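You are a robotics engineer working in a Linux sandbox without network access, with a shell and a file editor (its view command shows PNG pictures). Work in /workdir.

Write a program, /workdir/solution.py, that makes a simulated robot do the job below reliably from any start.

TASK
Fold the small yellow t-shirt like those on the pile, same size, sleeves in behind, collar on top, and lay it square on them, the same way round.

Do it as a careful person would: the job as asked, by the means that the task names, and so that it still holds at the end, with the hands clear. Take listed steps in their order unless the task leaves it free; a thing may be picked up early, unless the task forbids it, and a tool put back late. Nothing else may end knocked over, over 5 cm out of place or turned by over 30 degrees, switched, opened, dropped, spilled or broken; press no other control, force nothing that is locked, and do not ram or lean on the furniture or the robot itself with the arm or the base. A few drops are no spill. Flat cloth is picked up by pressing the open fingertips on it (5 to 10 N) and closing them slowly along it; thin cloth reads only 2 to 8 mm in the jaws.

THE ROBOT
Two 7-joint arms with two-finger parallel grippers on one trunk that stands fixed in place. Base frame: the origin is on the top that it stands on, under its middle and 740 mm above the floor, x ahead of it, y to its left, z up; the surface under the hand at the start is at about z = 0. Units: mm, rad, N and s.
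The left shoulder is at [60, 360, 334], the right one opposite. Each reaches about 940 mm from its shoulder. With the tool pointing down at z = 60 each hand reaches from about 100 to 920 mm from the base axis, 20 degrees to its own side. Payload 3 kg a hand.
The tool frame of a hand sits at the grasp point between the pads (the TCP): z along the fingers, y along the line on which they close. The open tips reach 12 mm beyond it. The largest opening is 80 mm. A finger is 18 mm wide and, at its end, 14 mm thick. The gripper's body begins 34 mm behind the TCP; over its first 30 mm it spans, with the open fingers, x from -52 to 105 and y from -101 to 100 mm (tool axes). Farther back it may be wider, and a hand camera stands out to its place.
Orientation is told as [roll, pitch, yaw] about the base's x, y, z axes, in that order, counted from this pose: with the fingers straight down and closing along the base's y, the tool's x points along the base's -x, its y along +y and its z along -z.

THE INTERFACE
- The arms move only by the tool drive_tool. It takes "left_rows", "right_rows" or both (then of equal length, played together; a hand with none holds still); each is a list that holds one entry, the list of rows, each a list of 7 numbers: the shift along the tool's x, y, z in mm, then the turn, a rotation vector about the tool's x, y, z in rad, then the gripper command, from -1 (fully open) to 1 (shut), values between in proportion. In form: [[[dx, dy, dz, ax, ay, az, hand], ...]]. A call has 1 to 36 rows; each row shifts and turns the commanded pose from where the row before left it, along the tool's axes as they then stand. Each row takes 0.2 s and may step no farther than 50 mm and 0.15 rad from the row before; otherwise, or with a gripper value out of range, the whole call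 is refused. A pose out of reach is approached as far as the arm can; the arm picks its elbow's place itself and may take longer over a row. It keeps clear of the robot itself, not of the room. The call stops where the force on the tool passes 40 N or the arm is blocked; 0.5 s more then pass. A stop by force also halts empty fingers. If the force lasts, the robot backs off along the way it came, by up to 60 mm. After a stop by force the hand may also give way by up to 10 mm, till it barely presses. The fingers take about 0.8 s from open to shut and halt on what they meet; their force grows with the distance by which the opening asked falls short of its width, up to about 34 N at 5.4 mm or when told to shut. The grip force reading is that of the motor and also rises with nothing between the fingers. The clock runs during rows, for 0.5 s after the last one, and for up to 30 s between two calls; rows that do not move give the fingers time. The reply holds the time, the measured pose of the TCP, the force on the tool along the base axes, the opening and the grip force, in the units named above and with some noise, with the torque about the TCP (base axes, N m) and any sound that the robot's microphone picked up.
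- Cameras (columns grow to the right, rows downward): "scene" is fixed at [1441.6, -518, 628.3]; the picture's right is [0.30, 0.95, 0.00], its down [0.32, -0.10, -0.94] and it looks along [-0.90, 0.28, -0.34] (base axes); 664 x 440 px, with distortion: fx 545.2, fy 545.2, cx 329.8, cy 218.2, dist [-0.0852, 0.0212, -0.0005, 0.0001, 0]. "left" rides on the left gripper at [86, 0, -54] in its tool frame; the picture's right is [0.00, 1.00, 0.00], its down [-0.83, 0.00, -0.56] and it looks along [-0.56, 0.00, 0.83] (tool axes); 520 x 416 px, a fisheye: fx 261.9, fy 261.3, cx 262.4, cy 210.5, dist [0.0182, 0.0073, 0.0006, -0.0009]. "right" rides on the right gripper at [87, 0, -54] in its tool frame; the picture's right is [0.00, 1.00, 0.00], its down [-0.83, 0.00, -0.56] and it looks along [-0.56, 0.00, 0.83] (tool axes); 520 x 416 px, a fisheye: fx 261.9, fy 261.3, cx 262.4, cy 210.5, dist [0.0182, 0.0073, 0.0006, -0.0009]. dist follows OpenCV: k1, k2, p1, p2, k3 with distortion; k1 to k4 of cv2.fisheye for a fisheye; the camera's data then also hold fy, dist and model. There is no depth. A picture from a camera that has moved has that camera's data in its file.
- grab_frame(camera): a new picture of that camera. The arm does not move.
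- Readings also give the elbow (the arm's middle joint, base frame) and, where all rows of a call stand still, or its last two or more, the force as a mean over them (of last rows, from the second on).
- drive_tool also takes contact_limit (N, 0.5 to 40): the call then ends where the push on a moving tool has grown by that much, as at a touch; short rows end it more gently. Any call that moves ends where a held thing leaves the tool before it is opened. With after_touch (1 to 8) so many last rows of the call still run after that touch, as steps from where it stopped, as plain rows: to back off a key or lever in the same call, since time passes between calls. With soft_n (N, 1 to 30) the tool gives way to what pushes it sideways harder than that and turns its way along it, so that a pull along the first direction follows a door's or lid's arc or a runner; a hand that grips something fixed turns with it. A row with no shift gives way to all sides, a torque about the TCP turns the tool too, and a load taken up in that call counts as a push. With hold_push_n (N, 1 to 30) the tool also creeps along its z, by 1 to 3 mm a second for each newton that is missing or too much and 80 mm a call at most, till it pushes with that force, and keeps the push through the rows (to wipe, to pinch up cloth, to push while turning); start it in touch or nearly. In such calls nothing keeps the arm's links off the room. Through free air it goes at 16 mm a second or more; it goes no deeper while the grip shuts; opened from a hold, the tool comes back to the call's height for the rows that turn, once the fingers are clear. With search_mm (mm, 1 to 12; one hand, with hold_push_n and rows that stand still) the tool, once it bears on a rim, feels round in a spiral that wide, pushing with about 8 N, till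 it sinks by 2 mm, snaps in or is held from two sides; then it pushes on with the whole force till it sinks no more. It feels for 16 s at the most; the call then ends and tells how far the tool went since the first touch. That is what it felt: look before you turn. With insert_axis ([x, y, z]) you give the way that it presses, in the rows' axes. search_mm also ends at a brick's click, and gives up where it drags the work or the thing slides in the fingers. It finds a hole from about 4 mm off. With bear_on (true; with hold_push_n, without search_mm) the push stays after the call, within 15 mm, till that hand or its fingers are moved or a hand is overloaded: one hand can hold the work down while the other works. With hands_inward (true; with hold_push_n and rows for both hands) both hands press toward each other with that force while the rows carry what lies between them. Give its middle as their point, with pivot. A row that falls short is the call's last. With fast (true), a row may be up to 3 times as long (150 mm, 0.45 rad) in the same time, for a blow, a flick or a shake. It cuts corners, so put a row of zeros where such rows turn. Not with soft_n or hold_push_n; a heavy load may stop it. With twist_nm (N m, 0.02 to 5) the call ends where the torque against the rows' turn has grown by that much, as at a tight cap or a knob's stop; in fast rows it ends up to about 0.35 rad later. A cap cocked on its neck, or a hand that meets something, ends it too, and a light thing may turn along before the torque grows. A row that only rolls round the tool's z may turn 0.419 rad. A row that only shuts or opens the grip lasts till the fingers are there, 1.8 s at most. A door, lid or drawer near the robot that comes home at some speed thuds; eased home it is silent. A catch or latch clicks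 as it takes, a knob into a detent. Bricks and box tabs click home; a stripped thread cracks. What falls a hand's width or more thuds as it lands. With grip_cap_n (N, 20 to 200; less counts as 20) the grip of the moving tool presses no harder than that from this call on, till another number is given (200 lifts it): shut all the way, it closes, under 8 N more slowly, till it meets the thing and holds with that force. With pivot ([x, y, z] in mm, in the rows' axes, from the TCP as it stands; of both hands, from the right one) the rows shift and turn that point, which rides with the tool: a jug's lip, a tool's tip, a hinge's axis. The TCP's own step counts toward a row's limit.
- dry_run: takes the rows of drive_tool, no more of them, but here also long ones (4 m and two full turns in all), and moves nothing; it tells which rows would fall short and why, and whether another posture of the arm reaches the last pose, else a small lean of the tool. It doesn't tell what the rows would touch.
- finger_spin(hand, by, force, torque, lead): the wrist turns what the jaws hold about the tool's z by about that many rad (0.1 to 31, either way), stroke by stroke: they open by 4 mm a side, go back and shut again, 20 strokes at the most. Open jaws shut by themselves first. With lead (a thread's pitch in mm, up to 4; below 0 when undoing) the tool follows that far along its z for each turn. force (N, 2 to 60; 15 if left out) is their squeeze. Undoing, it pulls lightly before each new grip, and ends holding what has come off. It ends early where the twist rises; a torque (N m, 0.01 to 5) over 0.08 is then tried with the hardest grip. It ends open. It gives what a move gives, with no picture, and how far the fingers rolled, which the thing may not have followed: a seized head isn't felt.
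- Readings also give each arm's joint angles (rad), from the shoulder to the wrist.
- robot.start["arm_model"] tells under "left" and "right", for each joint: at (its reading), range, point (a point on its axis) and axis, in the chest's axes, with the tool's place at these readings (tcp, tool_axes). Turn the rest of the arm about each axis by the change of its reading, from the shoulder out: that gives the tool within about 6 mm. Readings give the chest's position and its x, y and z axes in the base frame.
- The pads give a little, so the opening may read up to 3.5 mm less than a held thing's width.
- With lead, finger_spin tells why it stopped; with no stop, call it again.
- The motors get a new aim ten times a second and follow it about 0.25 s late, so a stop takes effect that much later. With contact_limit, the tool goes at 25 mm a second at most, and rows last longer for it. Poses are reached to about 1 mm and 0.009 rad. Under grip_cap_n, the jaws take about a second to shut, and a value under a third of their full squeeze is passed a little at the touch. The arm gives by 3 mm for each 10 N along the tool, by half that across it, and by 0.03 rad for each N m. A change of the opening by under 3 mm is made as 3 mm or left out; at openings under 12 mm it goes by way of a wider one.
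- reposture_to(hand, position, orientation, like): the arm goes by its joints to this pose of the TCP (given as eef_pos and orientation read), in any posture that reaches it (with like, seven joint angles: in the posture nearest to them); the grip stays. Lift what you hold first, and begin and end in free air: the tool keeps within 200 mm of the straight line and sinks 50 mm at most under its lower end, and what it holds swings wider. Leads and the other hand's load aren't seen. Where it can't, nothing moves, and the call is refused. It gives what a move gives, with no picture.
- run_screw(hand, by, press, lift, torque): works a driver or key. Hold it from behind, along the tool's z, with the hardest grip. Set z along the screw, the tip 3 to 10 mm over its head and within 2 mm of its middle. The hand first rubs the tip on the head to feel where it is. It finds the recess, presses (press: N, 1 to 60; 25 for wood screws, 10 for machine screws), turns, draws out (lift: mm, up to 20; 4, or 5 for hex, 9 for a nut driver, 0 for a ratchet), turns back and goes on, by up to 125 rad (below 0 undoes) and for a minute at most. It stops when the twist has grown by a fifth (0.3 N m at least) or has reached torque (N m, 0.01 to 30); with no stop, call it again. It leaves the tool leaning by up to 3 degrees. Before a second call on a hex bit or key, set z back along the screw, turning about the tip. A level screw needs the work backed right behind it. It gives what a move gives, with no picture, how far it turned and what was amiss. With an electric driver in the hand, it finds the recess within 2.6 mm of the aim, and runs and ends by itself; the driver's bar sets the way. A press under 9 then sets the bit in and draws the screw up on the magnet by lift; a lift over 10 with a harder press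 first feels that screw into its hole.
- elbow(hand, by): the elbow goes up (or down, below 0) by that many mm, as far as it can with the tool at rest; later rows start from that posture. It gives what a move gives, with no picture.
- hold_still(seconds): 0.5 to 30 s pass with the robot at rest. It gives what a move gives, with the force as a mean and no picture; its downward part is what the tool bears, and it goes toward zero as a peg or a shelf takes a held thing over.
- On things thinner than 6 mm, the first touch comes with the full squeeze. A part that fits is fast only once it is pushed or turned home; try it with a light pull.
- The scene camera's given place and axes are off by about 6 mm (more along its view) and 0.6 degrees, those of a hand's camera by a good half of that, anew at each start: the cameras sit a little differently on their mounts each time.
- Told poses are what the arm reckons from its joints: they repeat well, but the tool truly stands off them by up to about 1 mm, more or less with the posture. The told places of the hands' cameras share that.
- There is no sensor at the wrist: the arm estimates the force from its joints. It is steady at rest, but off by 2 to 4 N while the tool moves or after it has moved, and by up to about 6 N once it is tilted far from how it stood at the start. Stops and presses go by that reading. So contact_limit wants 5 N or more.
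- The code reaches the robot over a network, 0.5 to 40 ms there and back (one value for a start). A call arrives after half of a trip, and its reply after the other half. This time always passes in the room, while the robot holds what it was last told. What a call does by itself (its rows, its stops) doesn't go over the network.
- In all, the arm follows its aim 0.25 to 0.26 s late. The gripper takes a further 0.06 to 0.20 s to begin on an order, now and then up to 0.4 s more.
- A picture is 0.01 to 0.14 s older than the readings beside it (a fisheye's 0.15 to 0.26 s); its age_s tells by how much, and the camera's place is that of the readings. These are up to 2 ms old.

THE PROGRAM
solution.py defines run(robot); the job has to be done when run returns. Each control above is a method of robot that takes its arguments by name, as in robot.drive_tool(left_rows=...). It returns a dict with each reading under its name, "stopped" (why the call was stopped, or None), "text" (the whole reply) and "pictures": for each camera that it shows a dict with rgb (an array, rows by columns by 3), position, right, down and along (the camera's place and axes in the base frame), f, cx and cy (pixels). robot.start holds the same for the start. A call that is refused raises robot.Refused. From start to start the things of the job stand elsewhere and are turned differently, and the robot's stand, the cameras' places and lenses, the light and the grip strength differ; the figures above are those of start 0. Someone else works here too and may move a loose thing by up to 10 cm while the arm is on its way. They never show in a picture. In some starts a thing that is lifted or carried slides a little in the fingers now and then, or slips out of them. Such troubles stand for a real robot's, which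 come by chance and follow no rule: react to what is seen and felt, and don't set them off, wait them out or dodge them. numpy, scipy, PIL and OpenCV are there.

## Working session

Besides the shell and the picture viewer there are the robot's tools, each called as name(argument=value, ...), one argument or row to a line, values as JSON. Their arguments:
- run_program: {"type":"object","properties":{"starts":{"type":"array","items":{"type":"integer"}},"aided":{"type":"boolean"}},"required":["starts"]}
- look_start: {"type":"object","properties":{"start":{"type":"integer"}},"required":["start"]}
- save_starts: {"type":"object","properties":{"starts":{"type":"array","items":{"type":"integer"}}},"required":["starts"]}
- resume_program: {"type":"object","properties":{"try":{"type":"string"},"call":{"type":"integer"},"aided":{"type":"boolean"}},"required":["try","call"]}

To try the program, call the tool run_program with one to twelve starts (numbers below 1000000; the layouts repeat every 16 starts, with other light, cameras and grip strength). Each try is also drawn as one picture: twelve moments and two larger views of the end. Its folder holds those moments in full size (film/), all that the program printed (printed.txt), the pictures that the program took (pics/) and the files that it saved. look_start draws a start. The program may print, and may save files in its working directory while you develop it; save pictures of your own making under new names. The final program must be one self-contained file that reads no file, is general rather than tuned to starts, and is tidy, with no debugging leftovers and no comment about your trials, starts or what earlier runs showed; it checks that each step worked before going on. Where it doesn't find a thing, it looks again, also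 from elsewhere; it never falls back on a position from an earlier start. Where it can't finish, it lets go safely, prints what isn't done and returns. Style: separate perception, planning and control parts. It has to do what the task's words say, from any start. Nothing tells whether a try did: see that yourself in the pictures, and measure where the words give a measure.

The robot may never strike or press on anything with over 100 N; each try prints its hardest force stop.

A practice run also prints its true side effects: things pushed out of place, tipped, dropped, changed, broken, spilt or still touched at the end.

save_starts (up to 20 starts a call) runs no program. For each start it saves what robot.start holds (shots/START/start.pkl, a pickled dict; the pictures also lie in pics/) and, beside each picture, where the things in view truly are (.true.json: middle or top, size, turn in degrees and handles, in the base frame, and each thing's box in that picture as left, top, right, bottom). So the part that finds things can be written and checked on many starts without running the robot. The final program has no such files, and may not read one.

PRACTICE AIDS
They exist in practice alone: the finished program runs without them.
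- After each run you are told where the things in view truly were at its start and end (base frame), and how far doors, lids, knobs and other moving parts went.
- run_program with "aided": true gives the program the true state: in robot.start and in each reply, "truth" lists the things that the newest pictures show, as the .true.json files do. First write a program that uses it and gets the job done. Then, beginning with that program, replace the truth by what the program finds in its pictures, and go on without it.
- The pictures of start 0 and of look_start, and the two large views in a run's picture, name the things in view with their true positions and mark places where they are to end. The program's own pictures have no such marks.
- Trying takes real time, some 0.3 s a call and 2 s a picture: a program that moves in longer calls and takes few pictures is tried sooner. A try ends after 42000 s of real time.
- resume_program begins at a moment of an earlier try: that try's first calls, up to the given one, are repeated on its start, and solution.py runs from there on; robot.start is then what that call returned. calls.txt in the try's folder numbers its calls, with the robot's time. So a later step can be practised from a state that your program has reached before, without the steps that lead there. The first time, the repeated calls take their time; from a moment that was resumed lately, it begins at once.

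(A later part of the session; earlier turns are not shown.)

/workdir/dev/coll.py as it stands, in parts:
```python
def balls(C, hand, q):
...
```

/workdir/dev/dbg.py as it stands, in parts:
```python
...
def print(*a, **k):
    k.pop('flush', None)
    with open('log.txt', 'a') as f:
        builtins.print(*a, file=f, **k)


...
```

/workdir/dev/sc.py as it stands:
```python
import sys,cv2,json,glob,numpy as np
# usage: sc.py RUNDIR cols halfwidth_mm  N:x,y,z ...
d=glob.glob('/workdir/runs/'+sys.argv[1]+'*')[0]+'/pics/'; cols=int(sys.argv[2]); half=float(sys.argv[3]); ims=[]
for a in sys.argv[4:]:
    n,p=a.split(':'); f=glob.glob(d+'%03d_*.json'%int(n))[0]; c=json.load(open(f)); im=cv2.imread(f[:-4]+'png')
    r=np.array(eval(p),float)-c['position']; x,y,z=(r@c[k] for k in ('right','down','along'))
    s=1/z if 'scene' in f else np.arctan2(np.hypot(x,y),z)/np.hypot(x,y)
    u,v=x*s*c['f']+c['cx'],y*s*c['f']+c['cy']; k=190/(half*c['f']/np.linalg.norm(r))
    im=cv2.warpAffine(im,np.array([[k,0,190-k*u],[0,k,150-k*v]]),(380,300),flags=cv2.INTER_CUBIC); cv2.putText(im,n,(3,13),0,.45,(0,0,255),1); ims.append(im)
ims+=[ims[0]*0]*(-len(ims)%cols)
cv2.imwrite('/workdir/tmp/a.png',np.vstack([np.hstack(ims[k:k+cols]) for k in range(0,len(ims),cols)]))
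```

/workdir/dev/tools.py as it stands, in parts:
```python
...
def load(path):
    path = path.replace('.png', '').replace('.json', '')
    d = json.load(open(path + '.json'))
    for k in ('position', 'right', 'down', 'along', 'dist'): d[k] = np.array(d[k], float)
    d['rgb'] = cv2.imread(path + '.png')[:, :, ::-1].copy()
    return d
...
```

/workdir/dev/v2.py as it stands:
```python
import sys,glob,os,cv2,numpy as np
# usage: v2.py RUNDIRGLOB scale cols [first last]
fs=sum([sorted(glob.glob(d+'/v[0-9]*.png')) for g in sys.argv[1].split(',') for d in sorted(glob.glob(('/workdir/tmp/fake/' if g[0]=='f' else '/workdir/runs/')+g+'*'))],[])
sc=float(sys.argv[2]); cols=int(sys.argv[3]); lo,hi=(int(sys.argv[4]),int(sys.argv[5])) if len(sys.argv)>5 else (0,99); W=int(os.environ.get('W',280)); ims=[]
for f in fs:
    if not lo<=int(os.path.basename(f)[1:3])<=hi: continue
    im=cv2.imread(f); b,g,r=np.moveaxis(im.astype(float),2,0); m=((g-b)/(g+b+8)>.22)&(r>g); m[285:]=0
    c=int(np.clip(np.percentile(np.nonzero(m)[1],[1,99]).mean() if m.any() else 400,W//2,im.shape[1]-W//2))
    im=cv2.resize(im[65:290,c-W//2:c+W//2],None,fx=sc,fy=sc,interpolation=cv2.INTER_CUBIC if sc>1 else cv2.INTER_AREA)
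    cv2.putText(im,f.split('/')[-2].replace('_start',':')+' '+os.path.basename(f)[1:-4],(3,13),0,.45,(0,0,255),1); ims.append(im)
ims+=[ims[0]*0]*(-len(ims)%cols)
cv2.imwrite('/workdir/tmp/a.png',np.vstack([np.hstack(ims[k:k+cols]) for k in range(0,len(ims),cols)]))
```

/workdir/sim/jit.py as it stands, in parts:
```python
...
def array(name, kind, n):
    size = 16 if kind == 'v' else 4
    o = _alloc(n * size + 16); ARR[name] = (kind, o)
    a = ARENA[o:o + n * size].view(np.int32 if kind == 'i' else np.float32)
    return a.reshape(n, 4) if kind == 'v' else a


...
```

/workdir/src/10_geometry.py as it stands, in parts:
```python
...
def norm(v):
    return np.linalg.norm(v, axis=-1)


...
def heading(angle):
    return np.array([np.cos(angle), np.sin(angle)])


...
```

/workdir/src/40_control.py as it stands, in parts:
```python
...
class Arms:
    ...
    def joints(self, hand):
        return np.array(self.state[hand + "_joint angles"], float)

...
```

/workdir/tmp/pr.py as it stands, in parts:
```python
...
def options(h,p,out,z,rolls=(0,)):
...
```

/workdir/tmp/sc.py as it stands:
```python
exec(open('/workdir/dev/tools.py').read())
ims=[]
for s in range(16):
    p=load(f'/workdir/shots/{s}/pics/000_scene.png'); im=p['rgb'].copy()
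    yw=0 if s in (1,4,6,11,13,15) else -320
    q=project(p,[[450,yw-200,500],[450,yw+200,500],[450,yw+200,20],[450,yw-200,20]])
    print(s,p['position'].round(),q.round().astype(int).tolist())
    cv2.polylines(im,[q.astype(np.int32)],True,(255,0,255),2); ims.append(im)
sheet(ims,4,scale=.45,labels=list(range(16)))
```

```bash
cd /workdir; cat sim/acts.py sim/try.py sim/t5.py sim/learn.py
```

```text
"""Actions without arms."""
import numpy as np, cv2, sys, time
from scipy import ndimage
import cloth as K
from cloth import X, V, UV, KEYS
exec(open('/workdir/src/10_geometry.py').read()); exec(open('/workdir/dev/cam.py').read()); exec(open('/workdir/src/25_pattern.py').read())
G = {h: K.Grip() for h in HANDS}; POSE = {h: np.array([300., 0, 300, 0]) for h in HANDS}
RNG = np.random.default_rng(0); SHOTS = []


def reset(seed, edge=500, vary=True):
    global RNG
    RNG = np.random.default_rng(seed)
    for g in G.values(): g.drop()
    K.set_boxes([((0, 0, -500), (3000, 3000, 500), 0)])
    if vary: K.material(RNG.uniform(15, 24), RNG.uniform(.35, .8), RNG.uniform(.5, .9))
    K.crumple(RNG)
    K.set_boxes([((edge - 1000, 0, -20), (1000, 3000, 20), 0)])


def settle(most=1.2):
    for k in range(int(most / .1)):
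        K.advance(5)
        if k and np.abs(V[:, :3]).max() < 25: break


def move(ways, speed=240.):
    """ways: hand -> list of (x, y, z[, yaw])"""
    track = {h: [POSE[h]] for h in ways}
    for pts in zip(*ways.values()):
        goal = {h: np.r_[p, track[h][-1][len(p):]] for h, p in zip(ways, pts)}
        n = max(1, int(np.ceil(max(max(norm(goal[h][:3] - track[h][-1][:3]) / speed, abs(goal[h][3] - track[h][-1][3]) / .68) for h in ways) / .04)))
        for h in ways: track[h] += list(np.linspace(track[h][-1], goal[h], n + 1)[1:])
    for h in ways:
        t = np.array([track[h][0]] * 3 + track[h] + [track[h][-1]] * 10); track[h] = ndimage.uniform_filter1d(t, 6, axis=0, mode='nearest')
    for row in zip(*track.values()):
        for h, p in zip(ways, row): POSE[h] = p; G[h].aim(p[:3], rpy(0, 0, p[3]))
        K.advance(2)


def pinch(grabs, gap=44, most=None):
    for h, (p, yaw) in grabs.items():
        n = K.layers_at(p) * 2 // K.LAYERS; floor = 0
        POSE[h] = np.array([p[0], p[1], 12 + min(n, 6) * 1.8 + floor, yaw])
        G[h].take(POSE[h][:3], rpy(0, 0, yaw), gap, (most or RNG.choice([2, 4, 4])) * K.LAYERS // 2)
    for s in np.linspace(0, 1, 9)[1:]:
        for h in grabs: G[h].shut(s); G[h].aim(POSE[h][:3], rpy(0, 0, POSE[h][3]))
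        K.advance(2)
    return all(len(G[h].idx) for h in grabs)


def release(*hands):
    for h in hands: G[h].drop()
    settle()


def picture():
    x = X[:, :3].astype(float); shape = (int((BOX[1] - BOX[0]) / RES), int((BOX[3] - BOX[2]) / RES))
    scr = np.column_stack([to_cell(x[:, :2])[:, ::-1], 2000 - x[:, 2]])
    m, col, _ = K.draw(scr, np.array([0, 0, 1e5]), shape)
    im = np.zeros(shape + (3,), np.uint8); im[:] = (100, 125, 170); im[m] = col
    return im, ndimage.binary_fill_holes(m)


def shot(tag, view=0, marks=()):
    im = K.top_view(size=640, view=view); c = (X[:, :2].min(0) + X[:, :2].max(0)) / 2
    for p in marks: cv2.circle(im, tuple(int(v) for v in ((np.array(p[:2]) - c) / 2 + 160)[::-1]), 4, (255, 0, 0), 2)
    SHOTS.append((im, tag))


def show(cols, scale=.62):
    K.sheet([s[0] for s in SHOTS], cols, [s[1] for s in SHOTS], scale)


def cover():
    return picture()[1].sum() * RES ** 2 / (2 * cv2.contourArea(np.array(K.HALF, np.float32)))


def held(h):
    w = G[h].where()
    return None if w is None else np.round(w).astype(int).tolist()


def taut(a='left', b='right'):
    """how far apart the hands can be"""
    return norm(UV[G[a].idx][:, None] - UV[G[b].idx]).min() + 14


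def farthest(m, p):
    c = outline(m); return c[np.argmax(norm(c - np.array(p[:2])))]


def grab(m, p, along=0):
    u = inward(m, p)
    return (p + u * 10, angle_of(u) - np.pi / 2) if along else (p + u * 20, angle_of(u))


def corner(k):
    return X[KEYS[k], :3].astype(float)


def where(v, u):
    k = np.argsort(norm(UV - [v, u]) + 100 * (K.SIDE < 0))[:6]
    A = np.linalg.lstsq(np.c_[UV[k], np.ones(6)], X[k, :3], rcond=None)[0]
    return (np.r_[v, u, 1] @ A)[:2]


def arc(g, to, rise=0.85, z0=16, z1=28, n=6):
    r = norm(to - g) / 2
    return [at(g + (to - g) * (1 - np.cos(t)) / 2, z0 + (z1 - z0) * t / np.pi + rise * r * np.sin(t)) for t in np.linspace(0, np.pi, n + 1)[1:]]


def measure():
    m = picture()[1]; pts = to_mm(np.argwhere(m)).astype(np.float32)
    (cx, cy), (a, b), ang = cv2.minAreaRect(pts)
    return '%dx%d f%.2f z%d' % (min(a, b), max(a, b), m.sum() * RES ** 2 / ((a + 2) * (b + 2)), X[:, 2].max())


def save():
    return X.copy()


def restore(s):
    for g in G.values(): g.drop()
    K.place(s[:, :3])


def shake(hands, step, times=4, fast=3):
    """rows of 0.2 s to and fro, followed with lag"""
    base = {h: POSE[h].copy() for h in hands}
    t = np.r_[0, np.tile([1, 0], times), 0, 0, 0]; t = np.interp(np.arange(0, len(t) - 1, .1), np.arange(len(t)), t)
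    for k in range(2): t = ndimage.uniform_filter1d(t, 5, mode='nearest')
    for s in t:
        for h in hands: G[h].aim(base[h][:3] + s * np.array(step), rpy(0, 0, base[h][3]))
        K.advance(1)


def front_area():
    x = X[:, :3].astype(float); scr = np.column_stack([(x[:, 1] - x[:, 1].min()) / 2 + 3, (x[:, 2].max() - x[:, 2]) / 2 + 3, 2000 - x[:, 0]])
    return K.draw(scr, np.array([1e5, 0, 0]), (300, 300))[0].sum() * 4 / SHIRT.area


def name(h):
    if not len(G[h].idx): return 'none'
    uv = UV[G[h].idx]
    if norm(uv - uv.mean(0)).max() > 48: return 'dirty'
    v, u = uv.mean(0); s = '+' if v > 0 else '-'; v = abs(v)
    return ('H' + s if u < 45 and v > 100 else 'hem' if u < 45 else 'S' + s if v > 185 else 'sh' + s if u > 320 and v > 95 else 'N' + s if u > 360 else 'side' if v > 120 else 'mid')
"""The program on a stand-in robot with stand-in cloth. usage: try.py START [SEED]"""
import pickle, sys, os, json, builtins, time
sys.path.insert(0, '/workdir/sim')
import cloth as K
from cloth import X, V, UV, KEYS
exec(open(os.environ.get('PROG', '/workdir/solution.py')).read())
exec(open('/workdir/dev/coll.py').read())
PILES = {0:(284,188,60),1:(324,456,86),2:(343,318,113),3:(261,118,115),4:(291,416,117),5:(259,178,71),6:(299,481,85),7:(342,236,83),8:(258,98,123),9:(316,295,64),10:(310,245,77),11:(349,407,86),12:(304,263,90),13:(333,419,66),14:(313,217,83),15:(238,542,98)}
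say = builtins.print
class Fake:
    class Refused(Exception): pass
    def __init__(s, sid, seed):
        s.start = pickle.load(open(f'/workdir/shots/{sid}/start.pkl', 'rb')); s.st = dict(s.start); s.sid = sid; s.n = 0
        s.cmd = {h: (np.array(s.st[h + '_eef_pos']), rpy(*s.st[h + '_orientation'])) for h in HANDS}
        s.ch = {h: Chain(h, s.start['arm_model'][h], np.array([0, 0, 334.])) for h in HANDS}
        s.q = {h: np.array(s.st[h + '_joint angles']) for h in HANDS}
        s.rng = np.random.default_rng(seed); s.g = {h: K.Grip() for h in HANDS}; s.w = {h: 80. for h in HANDS}; s.w0 = dict(s.w); s.shut = {h: False for h in HANDS}
        s.edge, s.end = (464, -555) if sid in (6, 15) else (514, -750); s.pile = PILES[sid]
        K.material(s.rng.uniform(17, 23), s.rng.uniform(.4, .7), s.rng.uniform(.5, .9))
        c = [t for t in json.load(open(f'/workdir/shots/{sid}/pics/000_scene.true.json'))['things'] if 'yellow' in t['name']][0]['centre']
        K.crumple(s.rng, (min(c[0], 330), min(c[1], s.pile[1] - 290)))
        K.set_boxes([((s.edge - 1000, 0, -20), (1000, 3000, 20), 0), ((s.pile[0], s.pile[1], 0), (114, 94, 42), np.radians(s.pile[2] - 90))])
        s.rays = {}; s.start['truth'] = s.truth(); s.frames = []; s.hist = {h: [s.cmd[h][0]] * 5 for h in HANDS}
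    def truth(s):
        return [{'name': 'yellow', 'own_corners': X[KEYS[:4], :3].tolist(), 'neck': X[KEYS[4], :3].tolist(), 'lies_open': 0, 'top_z': float(X[:, 2].max())}]
    def on_pile(s, xy):
        l = turned(xy - np.array(s.pile[:2]), -np.radians(s.pile[2] - 90)); return (abs(l[..., 0]) < 114) & (abs(l[..., 1]) < 94), l
    def floor(s, p, R):
        return max(12 + 42 * s.on_pile(q)[0] + 3.6 / K.LAYERS * min(K.layers_at(q), 6 * K.LAYERS // 2) for q in (p[:2] + R[:2, 1] * 25, p[:2] - R[:2, 1] * 25))
    def out(s, tag, worst=None):
        s.n += 1; notes = []; pull = 0
        if all(len(g.idx) for g in s.g.values()):
            pull = max(0, norm(s.cmd['left'][0] - s.cmd['right'][0]) - norm(UV[s.g['left'].idx][:, None] - UV[s.g['right'].idx]).min() - 10) * 0.12
        for h in HANDS:
            p, R = s.cmd[h]; x, f, pts, ax = (v[0] for v in s.ch[h].forward(s.q[h][None]))
            s.st.update({h + '_eef_pos': p.round(1).tolist(), h + '_orientation': Rotation.from_matrix(R @ DOWN).as_euler('xyz').tolist(), h + '_joint angles': s.q[h].tolist(), h + '_elbow': pts[3].round().tolist(),
                h + '_ft_force': (pull * unit(s.cmd[OTHER[h]][0] - p) + s.rng.normal(0, .5, 3)).round(1).tolist(), h + '_grip_width': max(s.w[h], s.g[h].layers * 4 / K.LAYERS)})
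            if norm(x - p) > 10: notes.append('%s SHORT %d' % (h, norm(x - p)))
            if np.minimum(s.q[h] - s.ch[h].range[:, 0], s.ch[h].range[:, 1] - s.q[h]).min() < 0.02: notes.append('%s joints %s' % (h, s.q[h].round(2)))
        worst = worst or clearance(s.ch, s.q['left'], s.q['right'])
        if worst[0] < 12: notes.append('clear %d %s' % worst)
        if notes: say('call', s.n, tag, s.cmd['left'][0].round(), s.cmd['right'][0].round(), notes)
        return dict(s.st, text='')
    def tick(s, pose, gap):
        for h in HANDS:
            s.hist[h] = s.hist[h][1:] + [pose[h][0]]; p, R = np.mean(s.hist[h], 0), pose[h][1]
            if h in gap:
                if gap[h] < 1 and not s.shut[h]:
                    s.shut[h] = True; s.w0[h] = max(s.w[h], 5)
                    if p[2] < s.floor(p, R) + 6: s.g[h].take(p, R, s.w[h], (s.rng.choice([2, 4, 4]) if p[2] < 21 else 12) * K.LAYERS // 2)
                s.w[h] += np.clip(gap[h] - s.w[h], -4, 4)
                if gap[h] > 5 and s.w[h] > 8: s.shut[h] = False; s.g[h].drop()
                if s.shut[h] and len(s.g[h].idx): s.g[h].shut(1 - s.w[h] / s.w0[h])
            s.g[h].aim(p, R)
        if any(len(g.idx) for g in s.g.values()) or np.abs(V[:, :3]).max() > 12 and s.st['time_s'] < s.last + 2: K.advance(2)
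        if any(len(g.idx) for g in s.g.values()): s.last = s.st['time_s']
        s.st['time_s'] += .04
    last = 0
    def drive_tool(s, **kw):
        rows = {h: np.array(kw[h + '_rows'][0]) for h in HANDS if h + '_rows' in kw}; n = len(next(iter(rows.values()))); assert n <= 36
        worst = (999, ''); big = 3 if kw.get('fast') else 1; s.st['stopped'] = None
        for i in range(n):
            old = dict(s.cmd); gap = {h: 40 * (1 - rows[h][i][6]) for h in rows}
            for h in rows:
                p, R = s.cmd[h]; r = rows[h][i]
                assert norm(r[:3]) <= 50 * big and norm(r[3:6]) <= .15 * big
                p, R = p + R @ r[:3], R @ Rotation.from_rotvec(r[3:6]).as_matrix()
                if 'contact_limit' in kw and p[2] < s.floor(p, R): p[2] = s.floor(p, R); s.st['stopped'] = 'as was asked'
                s.cmd[h] = p, R; s.q[h] = s.ch[h].step(s.q[h][None], p, R[None])[0]
            for t in np.arange(1, 6) / 5:
                s.tick({h: (old[h][0] + (s.cmd[h][0] - old[h][0]) * t, old[h][1] @ Rotation.from_rotvec(t * turn_between(old[h][1], s.cmd[h][1])).as_matrix()) for h in HANDS}, gap)
            while all(norm(rows[h][i][:6]) < 1e-6 for h in rows) and any(abs(s.w[h] - gap[h]) > .1 for h in rows): s.tick(s.cmd, gap)
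            worst = min(worst, clearance(s.ch, s.q['left'], s.q['right']))
            if s.st['stopped']: break
        for k in range(12): s.tick(s.cmd, gap)
        return s.out('drive', worst)
    def elbow(s, hand, by):
        q = s.q[hand].copy()
        for k in range(10):
            q[2] *= 0.6; q = s.ch[hand].step(q[None], s.cmd[hand][0], s.cmd[hand][1][None], held=[2])[0]
        s.q[hand] = q; s.st['time_s'] += 1.5; s.st['stopped'] = None
        return s.out('elbow')
    def hold_still(s, **k): return s.out('still')
    def reposture_to(s, hand, position, orientation, like):
        s.cmd[hand] = np.array(position), rpy(*orientation); s.q[hand] = np.array(like); s.st['time_s'] += 2.5; s.st['stopped'] = None
        return s.out('reposture')
    def grab_frame(s, camera):
        if camera == 'scene': s.n += 1; return {'pictures': s.start['pictures'], 'truth': s.truth()}
        s.n += 1; d = dict(s.start['pictures'][camera]); p, R = s.cmd[camera]
        d.update(position=p + R @ [86, 0, -54], right=R[:, 1], down=R @ [-.83, 0, -.558], along=R @ [-.558, 0, .83], dist=[0, 0, 0, 0])
        if camera not in s.rays:
            u, v = np.meshgrid((np.arange(520) - d['cx']) / d['f'], (np.arange(416) - d['cy']) / d['fy']); t = np.hypot(u, v) + 1e-9
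            s.rays[camera] = np.dstack([u / t * np.sin(t), v / t * np.sin(t), np.cos(t)])
        ray = s.rays[camera] @ np.array([d['right'], d['down'], d['along']]); o = d['position']
        hit = lambda z: o[:2] + ray[..., :2] * ((z - o[2]) / np.minimum(ray[..., 2:], -1e-3))
        im = np.zeros((416, 520, 3)); im[:] = (150, 125, 100); g = hit(0)
        im[(g[..., 0] < s.edge) & (g[..., 1] > s.end) & (g[..., 1] < 850)] = (100, 125, 170)
        for z in (0, 10, 20, 30, 42):
            m, l = s.on_pile(hit(z)); im[m] = (130, 45, 40) if z < 21 else (205, 205, 200)
        im[m & (l[..., 0] > 30) & (abs(l[..., 1]) < 48 - (110 - l[..., 0]) * .4)] = (90, 140, 110)
        for h in HANDS: im[norm(g - SHOULDER[h][:2]) < 75] = 225
        col, row, _ = project(d, X[:, :3].astype(float)); dist = norm(X[:, :3] - o)
        m, c, _ = K.draw(np.column_stack([col, row, dist]), o, (416, 520)); im[m] = c
        d['rgb'] = np.clip(im + s.rng.normal(0, 2, im.shape), 0, 255).astype(np.uint8)
        return {'pictures': {camera: d}, 'truth': s.truth()}
sid = int(sys.argv[1]); seed = int(sys.argv[2]) if len(sys.argv) > 2 else 0
out = '/workdir/tmp/fake/f%d_start%d' % (seed, sid); os.system('rm -rf %s; mkdir -p %s' % (out, out)); os.chdir(out)
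F = Fake(sid, seed); t0 = time.time()
if len(sys.argv) > 3: exec(sys.argv[3])
run(F); say('calls', F.n, 'time %.0f real %.0f' % (F.st['time_s'], time.time() - t0))
import acts
from acts import *
t0=time.time()
def strip(mat):
    K.material(*mat); K.set_boxes([((-500,0,-20),(1000,3000,20),0)])
    K.flat(np.array([260.,-370]),-np.pi/2,1); K.advance(5)
    far=np.sign(UV[np.argmax(X[:,0]),0])
    a,b=where(far*96,14),where(far*96,383)
    pinch({'left':(a,1.57),'right':(b,1.57)},36)
    D=a[1]-b[1]-2; yh=-165; xo=560
    L=lambda x,z:(x,yh,z); R=lambda x,z:(x,yh-D,z)
    path=[(a[0]+20,120),(430,380),(xo,340),(xo,270),(330,110),(230,50),(190,22)]
    move({'left':[L(*p) for p in path],'right':[R(*p) for p in path]},190); release('left','right')
    gh,gs=where(-far*137,15),where(-far*182,328); v=unit(where(-far*100,200)-where(0,200))
    pinch({'left':(gh,1.57),'right':(gs,1.57)},36)
    move({'left':arc(gh,gh-v*2*(137-106)),'right':arc(gs,gs-v*2*(182-106))},130); release('left','right')
    K.set_boxes([((0,0,-20),(3000,3000,20),0)])
def frame():
    u=unit(where(0,300)-where(0,50)); v=perp(u); P=to_mm(np.argwhere(picture()[1])); return u,v,np.percentile(P@u,[.5,99.5]),np.percentile(P@v,[1,99])
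def both(g,u,path,speed=150):
    move({h:[at(p+u*s,z) for s,z in path] for h,p in g.items()},speed)
if __name__=='__main__':
  for mat in ((12,.5,.7),(17,.6,.7),(23,.7,.8)):
    strip(mat); shot('strip '+measure()); s=save(); u,v,U,V_=frame(); yaw=angle_of(u)-np.pi/2
    # S1
    g={h:u*(U[1]-30)+v*x for h,x in zip(HANDS,(V_[0]+20,V_[1]-20))}
    pinch({h:(p,yaw) for h,p in g.items()},most=4)
    both(g,u,[(-30,120),(-150,300),(-300,440),(-300,440)],200); K.advance(40)
    X0=save(); im=K.top_view(size=640); SHOTS.append((im,'hang top'))
    both(g,u,[(-300,410),(-200,330),(-110,235),(-170,150),(-270,70),(-315,28)]); release(*HANDS); shot('S1 '+measure())
    # L by two hands, S2, S3
    restore(s); g={h:u*(U[0]+14)+v*x for h,x in zip(HANDS,(V_[0]+22,V_[1]-22))}
    pinch({h:(p,yaw) for h,p in g.items()},most=4)
    move({h:arc(p,p+u*2*(186-14),.7,16,34) for h,p in g.items()},150); release(*HANDS); shot('L '+measure()); s=save()
    P=to_mm(np.argwhere(picture()[1])); U=np.percentile(P@u,[.5,99.5])
    g={h:u*(U[1]-32)+v*x for h,x in zip(HANDS,(V_[0]+22,V_[1]-22))}
    pinch({h:(p,yaw) for h,p in g.items()},most=12)
    both(g,u,[(-20,90),(-90,190),(-170,270),(-170,270),(-170,215),(-300,120),(-380,60),(-420,30)]); release(*HANDS); shot('S2 '+measure())
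    restore(s); g={h:u*(U[0]+14)+v*x for h,x in zip(HANDS,(V_[0]+22,V_[1]-22))}
    pinch({h:(p,yaw) for h,p in g.items()},most=12)
    both(g,u,[(20,90),(90,190),(170,270),(170,270),(170,215),(300,120),(380,60),(420,30)]); release(*HANDS); shot('S3 '+measure())
  print(time.time()-t0); show(6,.62)
"""random flips, to learn which pairs open the shirt"""
import acts, pickle, os
from acts import *
EDGE=500
def lay(D, yw=-320):
    a,b=POSE['left'],POSE['right']
    path=[(430,490),(EDGE+55,440),(EDGE+55,290),(330,115),(225,55),(175,22)]
    move({'left':[at(a,110)]+[(x,yw+D/2,z,-np.pi/2) for x,z in path],'right':[at(b,110)]+[(x,yw-D/2,z,np.pi/2) for x,z in path]},230)
    release('left','right')
def flip(a,b,gap=44):
    if a[1]<b[1]: a,b=b,a
    yaw=angle_of(a-b)
    if not pinch({'left':(a,yaw-np.pi),'right':(b,yaw)},gap): release('left','right'); return None
    D=taut()-6; tag=(name('left'),name('right'),D,G['left'].where(),G['right'].where()); lay(D); return tag
def look():
    m=picture()[1]; m[int((EDGE+4-BOX[0])/RES):]=False
    m=largest(m)
    return Shape(m,EDGE) if m.sum()>1000 else None
def openness():
    """share of the cloth that is not stacked, on the unrolled table"""
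    x=X[:,:3].astype(float); x[:,0]+=np.maximum(-x[:,2],0)
    m=np.zeros((500,500),np.uint8); p=np.round((x[:,:2]-x[:,:2].min(0))/2*8).astype(np.int32)
    for t in K.TRIS: cv2.fillConvexPoly(m,p[t],1,shift=3)
    return m.sum()*4/SHIRT.area
def corners(S):
    sh=S.sharpness(); hull=cv2.convexHull(S.edge.astype(np.float32),returnPoints=False)[:,0]
    bonus=np.zeros(len(sh)); bonus[hull]=0.1; out=[]
    for i in np.argsort(-(sh+bonus)):
        if sh[i]+bonus[i]>0.14 and all(norm(S.edge[i]-S.edge[j])>40 for j in out): out.append(i)
    q=[]
    for i in out:
        p=S.edge[i]+20*S.inward(S.edge[i])
        if p[0]>S.front-32:
            ok=S.edge[:,0]<S.front-32
            if not ok.any(): continue
            i=np.argmin(norm(S.edge-p)+1e4*~ok); p=S.edge[i]+20*S.inward(S.edge[i]); p[0]=min(p[0],S.front-32)
            q.append((p,0.,1.))
        else: q.append((p,sh[i],0.))
    return q
def pairs(S,held):
    C=corners(S); out=[]
    for i,(a,sa,ca) in enumerate(C):
        for b,sb,cb in C[:i]:
            sep=norm(a-b)
            if sep<125: continue
            t=(b-a)/sep; n=perp(t); n=n*np.sign((a-S.centre)@n)
            depth=(S.sparse-a)@n; along=(S.edge-a)@t
            gap=S.distance(a+np.linspace(0,1,12)[:,None]*(b-a)).max()
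            old=[min([norm(p-h) for h in held]+[300]) for p in (a,b)]
            out.append((a,b,dict(sep=sep,beyond=np.mean(depth>18),reach=depth.max(),over=max(-along.min(),0)+max(along.max()-sep,0),
                smin=min(sa,sb),smax=max(sa,sb),cut=ca+cb,gap=gap,omin=min(old),omax=max(old),far=n[0],area=S.area/SHIRT.area,first=float(not held))))
    return out
def guess(f):
    return min(f['sep'],380)/300-3*f['beyond']-f['over']/400+.5*f['smin']+min(f['omax'],200)/300+.2*f['far']
if __name__=='__main__':
    tagname=sys.argv[1]
    for seed in range(int(sys.argv[2]),int(sys.argv[3])):
        reset(seed); held=[]; rec=[]
        for n in range(5):
            S=look()
            if S is None: break
            P=pairs(S,held)
            if not P: break
            s=save(); o0=openness(); g=np.array([guess(p[2]) for p in P]); res=[]
            for k in np.argsort(-(g+0.3*acts.RNG.gumbel(size=len(g))))[:5]:
                restore(s); tag=flip(*P[k][:2])
                res.append(dict(P[k][2],a=P[k][0],b=P[k][1],tag=tag,open=openness() if tag else o0,before=o0,state=save()[:,:3].copy(),held=[POSE[h][:2].copy() for h in HANDS] if tag else held))
            rec.append(dict(state=s[:,:3],res=res,Q=K.Q.copy()))
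            r=res[0]; restore(r['state']); held=r['held']
            if r['open']>.9: break
        pickle.dump(rec,open('/workdir/tmp/learn/%s_%d.pkl'%(tagname,seed),'wb'))
        print(seed,[[int(100*r['open']) for r in q['res']] for q in rec],flush=True)
```

```bash
cd /workdir; python3 dev/v2.py 017 1.35 3; cp tmp/a.png tmp/b.png; python3 dev/sc.py 017 3 260 114:430,-330,250 126:350,-330,30 137:300,-330,80 139:300,-420,30 150:300,-480,200 160:300,260,50
```

```text
(no output)
```

View /workdir/tmp/b.png

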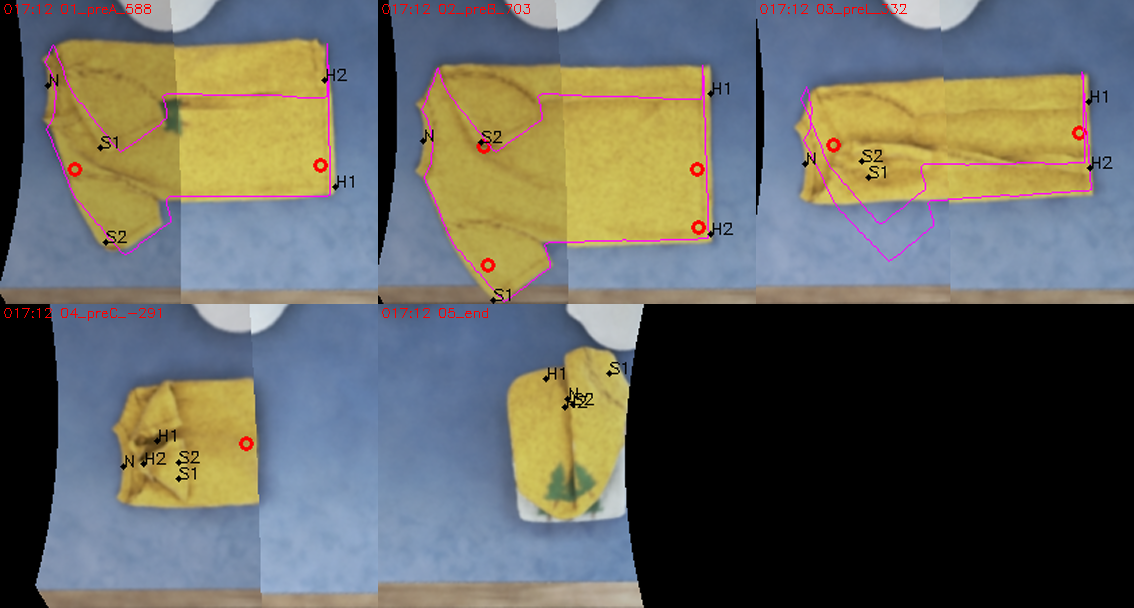

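View /workdir/tmp/a.png

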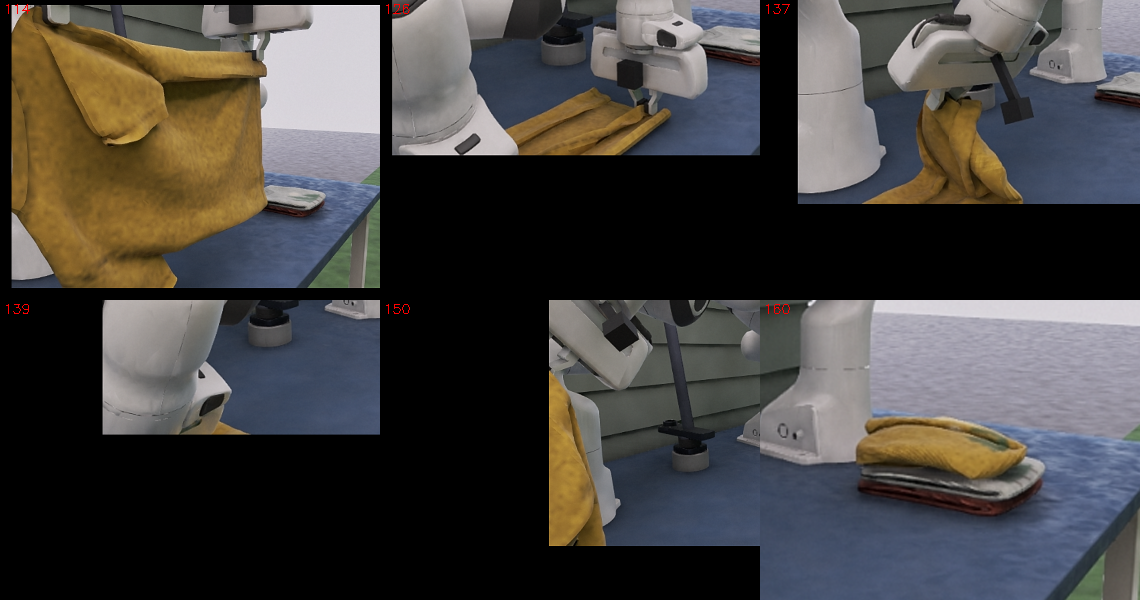

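```bash
cd /workdir; cat dev/coll.py tmp/pr.py tmp/pre.py tmp/pq.py; python3 - <<'E'
import pickle,numpy as np
s=pickle.load(open('/workdir/shots/0/start.pkl','rb'))
m=s['arm_model']['right']
for k in m: print(k, np.round(m[k],2).tolist())
E
```

```text
def balls(C, hand, q):
    p, f, pts, ax = (v[0] for v in C.forward(np.array(q)[None]))
    S = SHOULDER[hand]
    def foot(i, j):   # point on axis i nearest to axis j
        A = np.array([ax[i], -ax[j]]).T; t = np.linalg.lstsq(A, pts[j] - pts[i], rcond=None)[0]; return pts[i] + t[0] * ax[i]
    up = foot(2, 3); el = foot(3, 2); fo = foot(4, 3); wr = foot(4, 5); j7 = foot(6, 5)
    out = []
    def seg(a, b, r, n, name): out.extend((a + (b - a) * t, r, name) for t in np.linspace(0, 1, n))
    seg(S * [1, 1, 0], S, 72, 7, 'base'); seg(S - 60 * ax[1], S + 60 * ax[1], 62, 3, 'shoulder'); seg(S, up, 62, 7, 'upper')
    seg(el - 45 * ax[3], el + 45 * ax[3], 60, 3, 'elbow'); seg(fo, wr, 60, 9, 'fore'); inw = ax[5] * (1 if hand == 'right' else -1); seg(wr - 10 * inw, wr + 75 * inw, 50, 3, 'wrist'); seg(wr + 80 * inw, wr + 60 * inw + 0.4 * (fo - wr), 38, 3, 'fore'); seg(wr, j7, 50, 2, 'wrist')
    seg(j7 - 35 * f[:, 2], p - 125 * f[:, 2], 48, 4, 'link7')
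    seg(p - 68 * f[:, 2] - 72 * f[:, 1], p - 68 * f[:, 2] + 72 * f[:, 1], 34, 5, 'hand'); seg(p - 60 * f[:, 2] + 85 * f[:, 0], p - 60 * f[:, 2], 24, 3, 'cam'); seg(p, p - 30 * f[:, 2], 15, 2, 'finger')
    return np.array([o[0] for o in out]), np.array([o[1] for o in out]), [o[2] for o in out]
def clearance(chain, ql, qr):
    a, ra, na = balls(chain['left'], 'left', ql); b, rb, nb = balls(chain['right'], 'right', qr)
    d = norm(a[:, None] - b[None]) - ra[:, None] - rb[None]; i, j = np.unravel_index(d.argmin(), d.shape)
    res = [(d[i, j], 'L' + na[i] + '-R' + nb[j])]
    for P, r, n, t in ((a, ra, na, 'L'), (b, rb, nb, 'R')):
        m = np.array([k in ('wrist', 'link7', 'hand', 'cam', 'finger') for k in n]); o = np.array([k in ('base', 'shoulder') for k in n])
        d = norm(P[m][:, None] - P[o][None]) - r[m][:, None] - r[o][None]; res.append((d.min(), t + 'own'))
        res.append(((norm(P[:, :2] - [-15, 0]) - r - np.where(P[:, 2] < 150, 45, 20)).min(), t + 'pole'))
    return min(res)
import sys; sys.argv=['x','0']
src=open('/workdir/sim/try.py').read(); exec(src[:src.index("sid = int(sys.argv[1])")])
os.chdir('/workdir/tmp'); F=Fake(0,0); A=Arms(F); C=A.chains
def options(h,p,out,z,rolls=(0,)):
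    res=[]
    for cam in (1,-1):
        yaw=angle_of(-out*cam); mid=middle_yaw(h,p); yaw=mid+wrap(yaw-mid)
        for lean in (-.4,-.2,0,.2,.35,.55,.75):
          for roll in rolls:
            R=rpy(yaw=yaw)@Rotation.from_rotvec([roll,-lean*cam,0]).as_matrix(); pos=at(p,z)
            if (pos+HAND_BODY@R.T)[:,2].min()<FLOOR(z): continue
            q=C[h].upright(pos,R,yaw); x,f,pts,ax=C[h].forward(q[None])
            if norm(x[0]-pos)>4 or Rotation.from_matrix(f[0].T@R).magnitude()>.03 or np.minimum(q-C[h].range[:,0],C[h].range[:,1]-q).min()<.06 or q[3]<.5 or pts[0,3,0]<-130: continue
            b,r,n=balls(C[h],h,q); m=np.array([k in ('wrist','link7','hand','cam','finger') for k in n]); o=np.array([k in ('base','shoulder') for k in n])
            own=min((norm(b[m][:,None]-b[o][None])-r[m][:,None]-r[o][None]).min(),(norm(b[:,:2]-[-15,0])-r-np.where(b[:,2]<150,45,20)).min())
            res.append((cam,lean,roll,b,r,own))
    return res
FLOOR=lambda z: 10
def best(mid,ang,z=16,half=70,cams=None,rolls=(0,)):
    d=heading(np.radians(ang)); Lo=options('left',mid+d*half,d,z,rolls); Ro=options('right',mid-d*half,-d,z,rolls); top=(-99,'-')
    for l in Lo:
        for r in Ro:
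            if cams and (l[0],r[0])!=cams: continue
            c=min((norm(l[3][:,None]-r[3][None])-l[4][:,None]-r[4][None]).min(),l[5],r[5]); c=min(c,60)-4*(abs(l[1])+abs(r[1])+abs(l[2])+abs(r[2]))
            if c>top[0]: top=(c,'%s%.1f%s%.1f'%('oi'[l[0]<0],l[1],'oi'[r[0]<0],r[1])+(' r%.1f %.1f'%(l[2],r[2]) if len(rolls)>1 else ''))
    return '%3d %-10s'%top
if __name__=='__main__':
  for cams in ((1,1),None):
   for ang in (180,160,0):
    builtins.print('angle',ang,'cams',cams)
    for x in (290,340):
        builtins.print(x,'|'.join('%d:'%y+best(np.array([x,y]),ang,cams=cams) for y in (-400,-350,-300,-130,0,50,100)))
K.flat(np.array([290.,-330]),np.pi/2+.05,1); X[:,0]=np.maximum(X[:,0],X[:,0]); K.advance(10)
for h in HANDS:
    F.reposture_to(h,[340,-330+130*SIDE[h],430],[0,0,LAY_YAW[h]],F.ch[h].upright(np.array([340,-330+130*SIDE[h],430.]),rpy(0,0,LAY_YAW[h]),LAY_YAW[h])); F.start.update(F.st)
import sys; sys.argv=['x','0']
src=open('/workdir/sim/try.py').read(); exec(src[:src.index("sid = int(sys.argv[1])")])
os.chdir('/workdir/tmp'); Fake.tick=lambda s,p,g: None
F=Fake(0,0); A=Arms(F); H=Handling(A); N='gap post table limit stretch wall miss q3 q5'.split()
for ang in (0,30,150,180):
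  builtins.print('pair angle',ang)
  for x in (290,340):
    out=[]
    for y in (-350,-250,-150,-50,50,150):
        mid=np.array([x,y]); d=heading(np.radians(ang))*70; g={'left':mid+d,'right':mid-d}
        for h in HANDS: A.travel(h,H.look_ways((340,y))[h][0]['pos'],LAY_YAW[h],.1)
        ways=H.approach(g,pair_yaws(**g)); rows,s=A.plan({h:ways[h]+[way(at(g[h],24))] for h in HANDS},level=1)
        S=np.array([[A.chains[h].strains(r.joints[None],r.pos,o)[1][0] for r,o in zip(rows[h],rows[OTHER[h]])] for h in HANDS]); j,i,k=np.unravel_index(S.argmax(),S.shape)
        out.append('%4d %s%s %.1f/%.1f c%d'%(y,'lr'[j],N[k][:4],S.max(),s,min(clearance(A.chains,a.joints,b.joints) for a,b in zip(*rows.values()))[0]))
    builtins.print(x,' |'.join(out))
at [-0.38, -0.42, 0.0, 2.53, 0.0, 1.04, -0.38]
range [[-2.86, 2.86], [-1.73, 1.73], [-2.86, 2.86], [0.1, 3.04], [-2.86, 2.86], [-0.58, 3.12], [-3.65, 2.08]]
point [[60.0, -360.0, 0.0], [60.0, -360.0, 0.0], [-60.5, -312.0, 288.2], [9.5, -339.7, 322.1], [355.9, -477.3, 198.2], [355.9, -477.3, 198.2], [437.6, -509.8, 91.1]]
axis [[0.0, 0.0, 1.0], [0.37, 0.93, 0.0], [-0.38, 0.15, 0.91], [0.37, 0.93, -0.0], [0.8, -0.32, -0.51], [0.37, 0.93, 0.0], [-0.0, 0.0, -1.0]]Traceback (most recent call last):
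  File "<stdin>", line 4, in <module>
    return _wrapfunc(a, 'round', decimals=decimals, out=out)
    return _wrapit(obj, method, *args, **kwds)
    result = getattr(arr, method)(*args, **kwds)
numpy._core._exceptions._UFuncOutputCastingError: Cannot cast ufunc 'multiply' output from dtype('float64') to dtype('bool') with casting rule 'same_kind'
```

```bash
cd /workdir; cat > tmp/ps.py <<'E'
exec(open('/workdir/tmp/pr.py').read().split("if __name__=='__main__':\n  for cams")[0])
def why(mid,ang,z=16,half=70):
    d=heading(np.radians(ang)); Lo=options('left',mid+d*half,d,z); Ro=options('right',mid-d*half,-d,z); top=(-99,'-')
    for l in Lo:
        for r in Ro:
            D=norm(l[3][:,None]-r[3][None])-l[4][:,None]-r[4][None]; c0=min(D.min(),l[5],r[5]); c=min(c0,60)-4*(abs(l[1])+abs(r[1]))
            i,j=np.unravel_index(D.argmin(),D.shape)
            if c>top[0]: top=(c,'%s%.1f%s%.1f %s'%('oi'[l[0]<0],l[1],'oi'[r[0]<0],r[1],(names[i][:4]+'-'+names[j][:4]) if c0==D.min() else 'own'))
    return '%3d %-20s'%top
names=balls(C['left'],'left',A.joints('left'))[2]
for ang in (0,20,40):
  builtins.print('angle',ang)
  for x in (290,340,400):
    builtins.print(x,'|'.join('%d:'%y+why(np.array([x,y]),ang) for y in (-350,-300,-250,-130,-50)))
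E
python3 tmp/ps.py
```

```text
angle 0
290 -350:-99 -                   |-300:-99 -                   |-250:-99 -                   |-130: 22 o0.3i0.6 wris-fore  |-50: 28 i0.6o0.0 cam-link   
340 -350:-99 -                   |-300:-63 i0.0i-0.4 wris-wris |-250:  0 i0.6o-0.2 wris-link |-130: 28 i0.6o0.0 cam-link   |-50: 28 i0.6o0.0 cam-link   
400 -350:-83 o-0.4i-0.2 link-link|-300:-53 i-0.2i-0.2 link-link|-250: 20 o0.3i0.6 fore-fore  |-130: 28 i0.6o0.0 cam-link   |-50: 30 o0.3i0.6 wris-fore  
angle 20
290 -350:-99 -                   |-300:-99 -                   |-250:-99 -                   |-130: 23 o0.3i0.6 wris-fore  |-50: 28 i0.6o0.0 cam-link   
340 -350: 20 i0.6o0.3 own        |-300:-34 i0.6o-0.4 wris-link |-250:-40 i0.6i-0.4 wris-link |-130: 28 i0.6o0.0 cam-link   |-50: 28 i0.6o0.0 cam-link   
400 -350:-27 o0.0o-0.2 wris-wris |-300:  3 i0.6o-0.2 cam-link  |-250:  3 i0.6o-0.2 cam-link  |-130: 51 i0.6o0.2 cam-link   |-50: 51 i0.6o0.2 cam-link   
angle 40
290 -350: 14 i0.6o0.2 own        |-300:-99 -                   |-250:-99 -                   |-130:  0 i0.6o-0.2 wris-link |-50: 51 i0.6o0.2 cam-link   
340 -350: 45 i0.6o0.3 wris-fore  |-300: 36 i0.6o0.3 wris-fore  |-250: 30 i0.6o0.3 wris-fore  |-130: 28 i0.6o0.0 cam-link   |-50: 51 i0.6o0.2 cam-link   
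400 -350: 56 o0.3i0.6 wris-fore  |-300: 51 o0.3i0.6 wris-fore  |-250: 31 i0.6o0.3 wris-fore  |-130: 51 i0.6o0.2 cam-link   |-50: 51 i0.6o0.2 cam-link   
```

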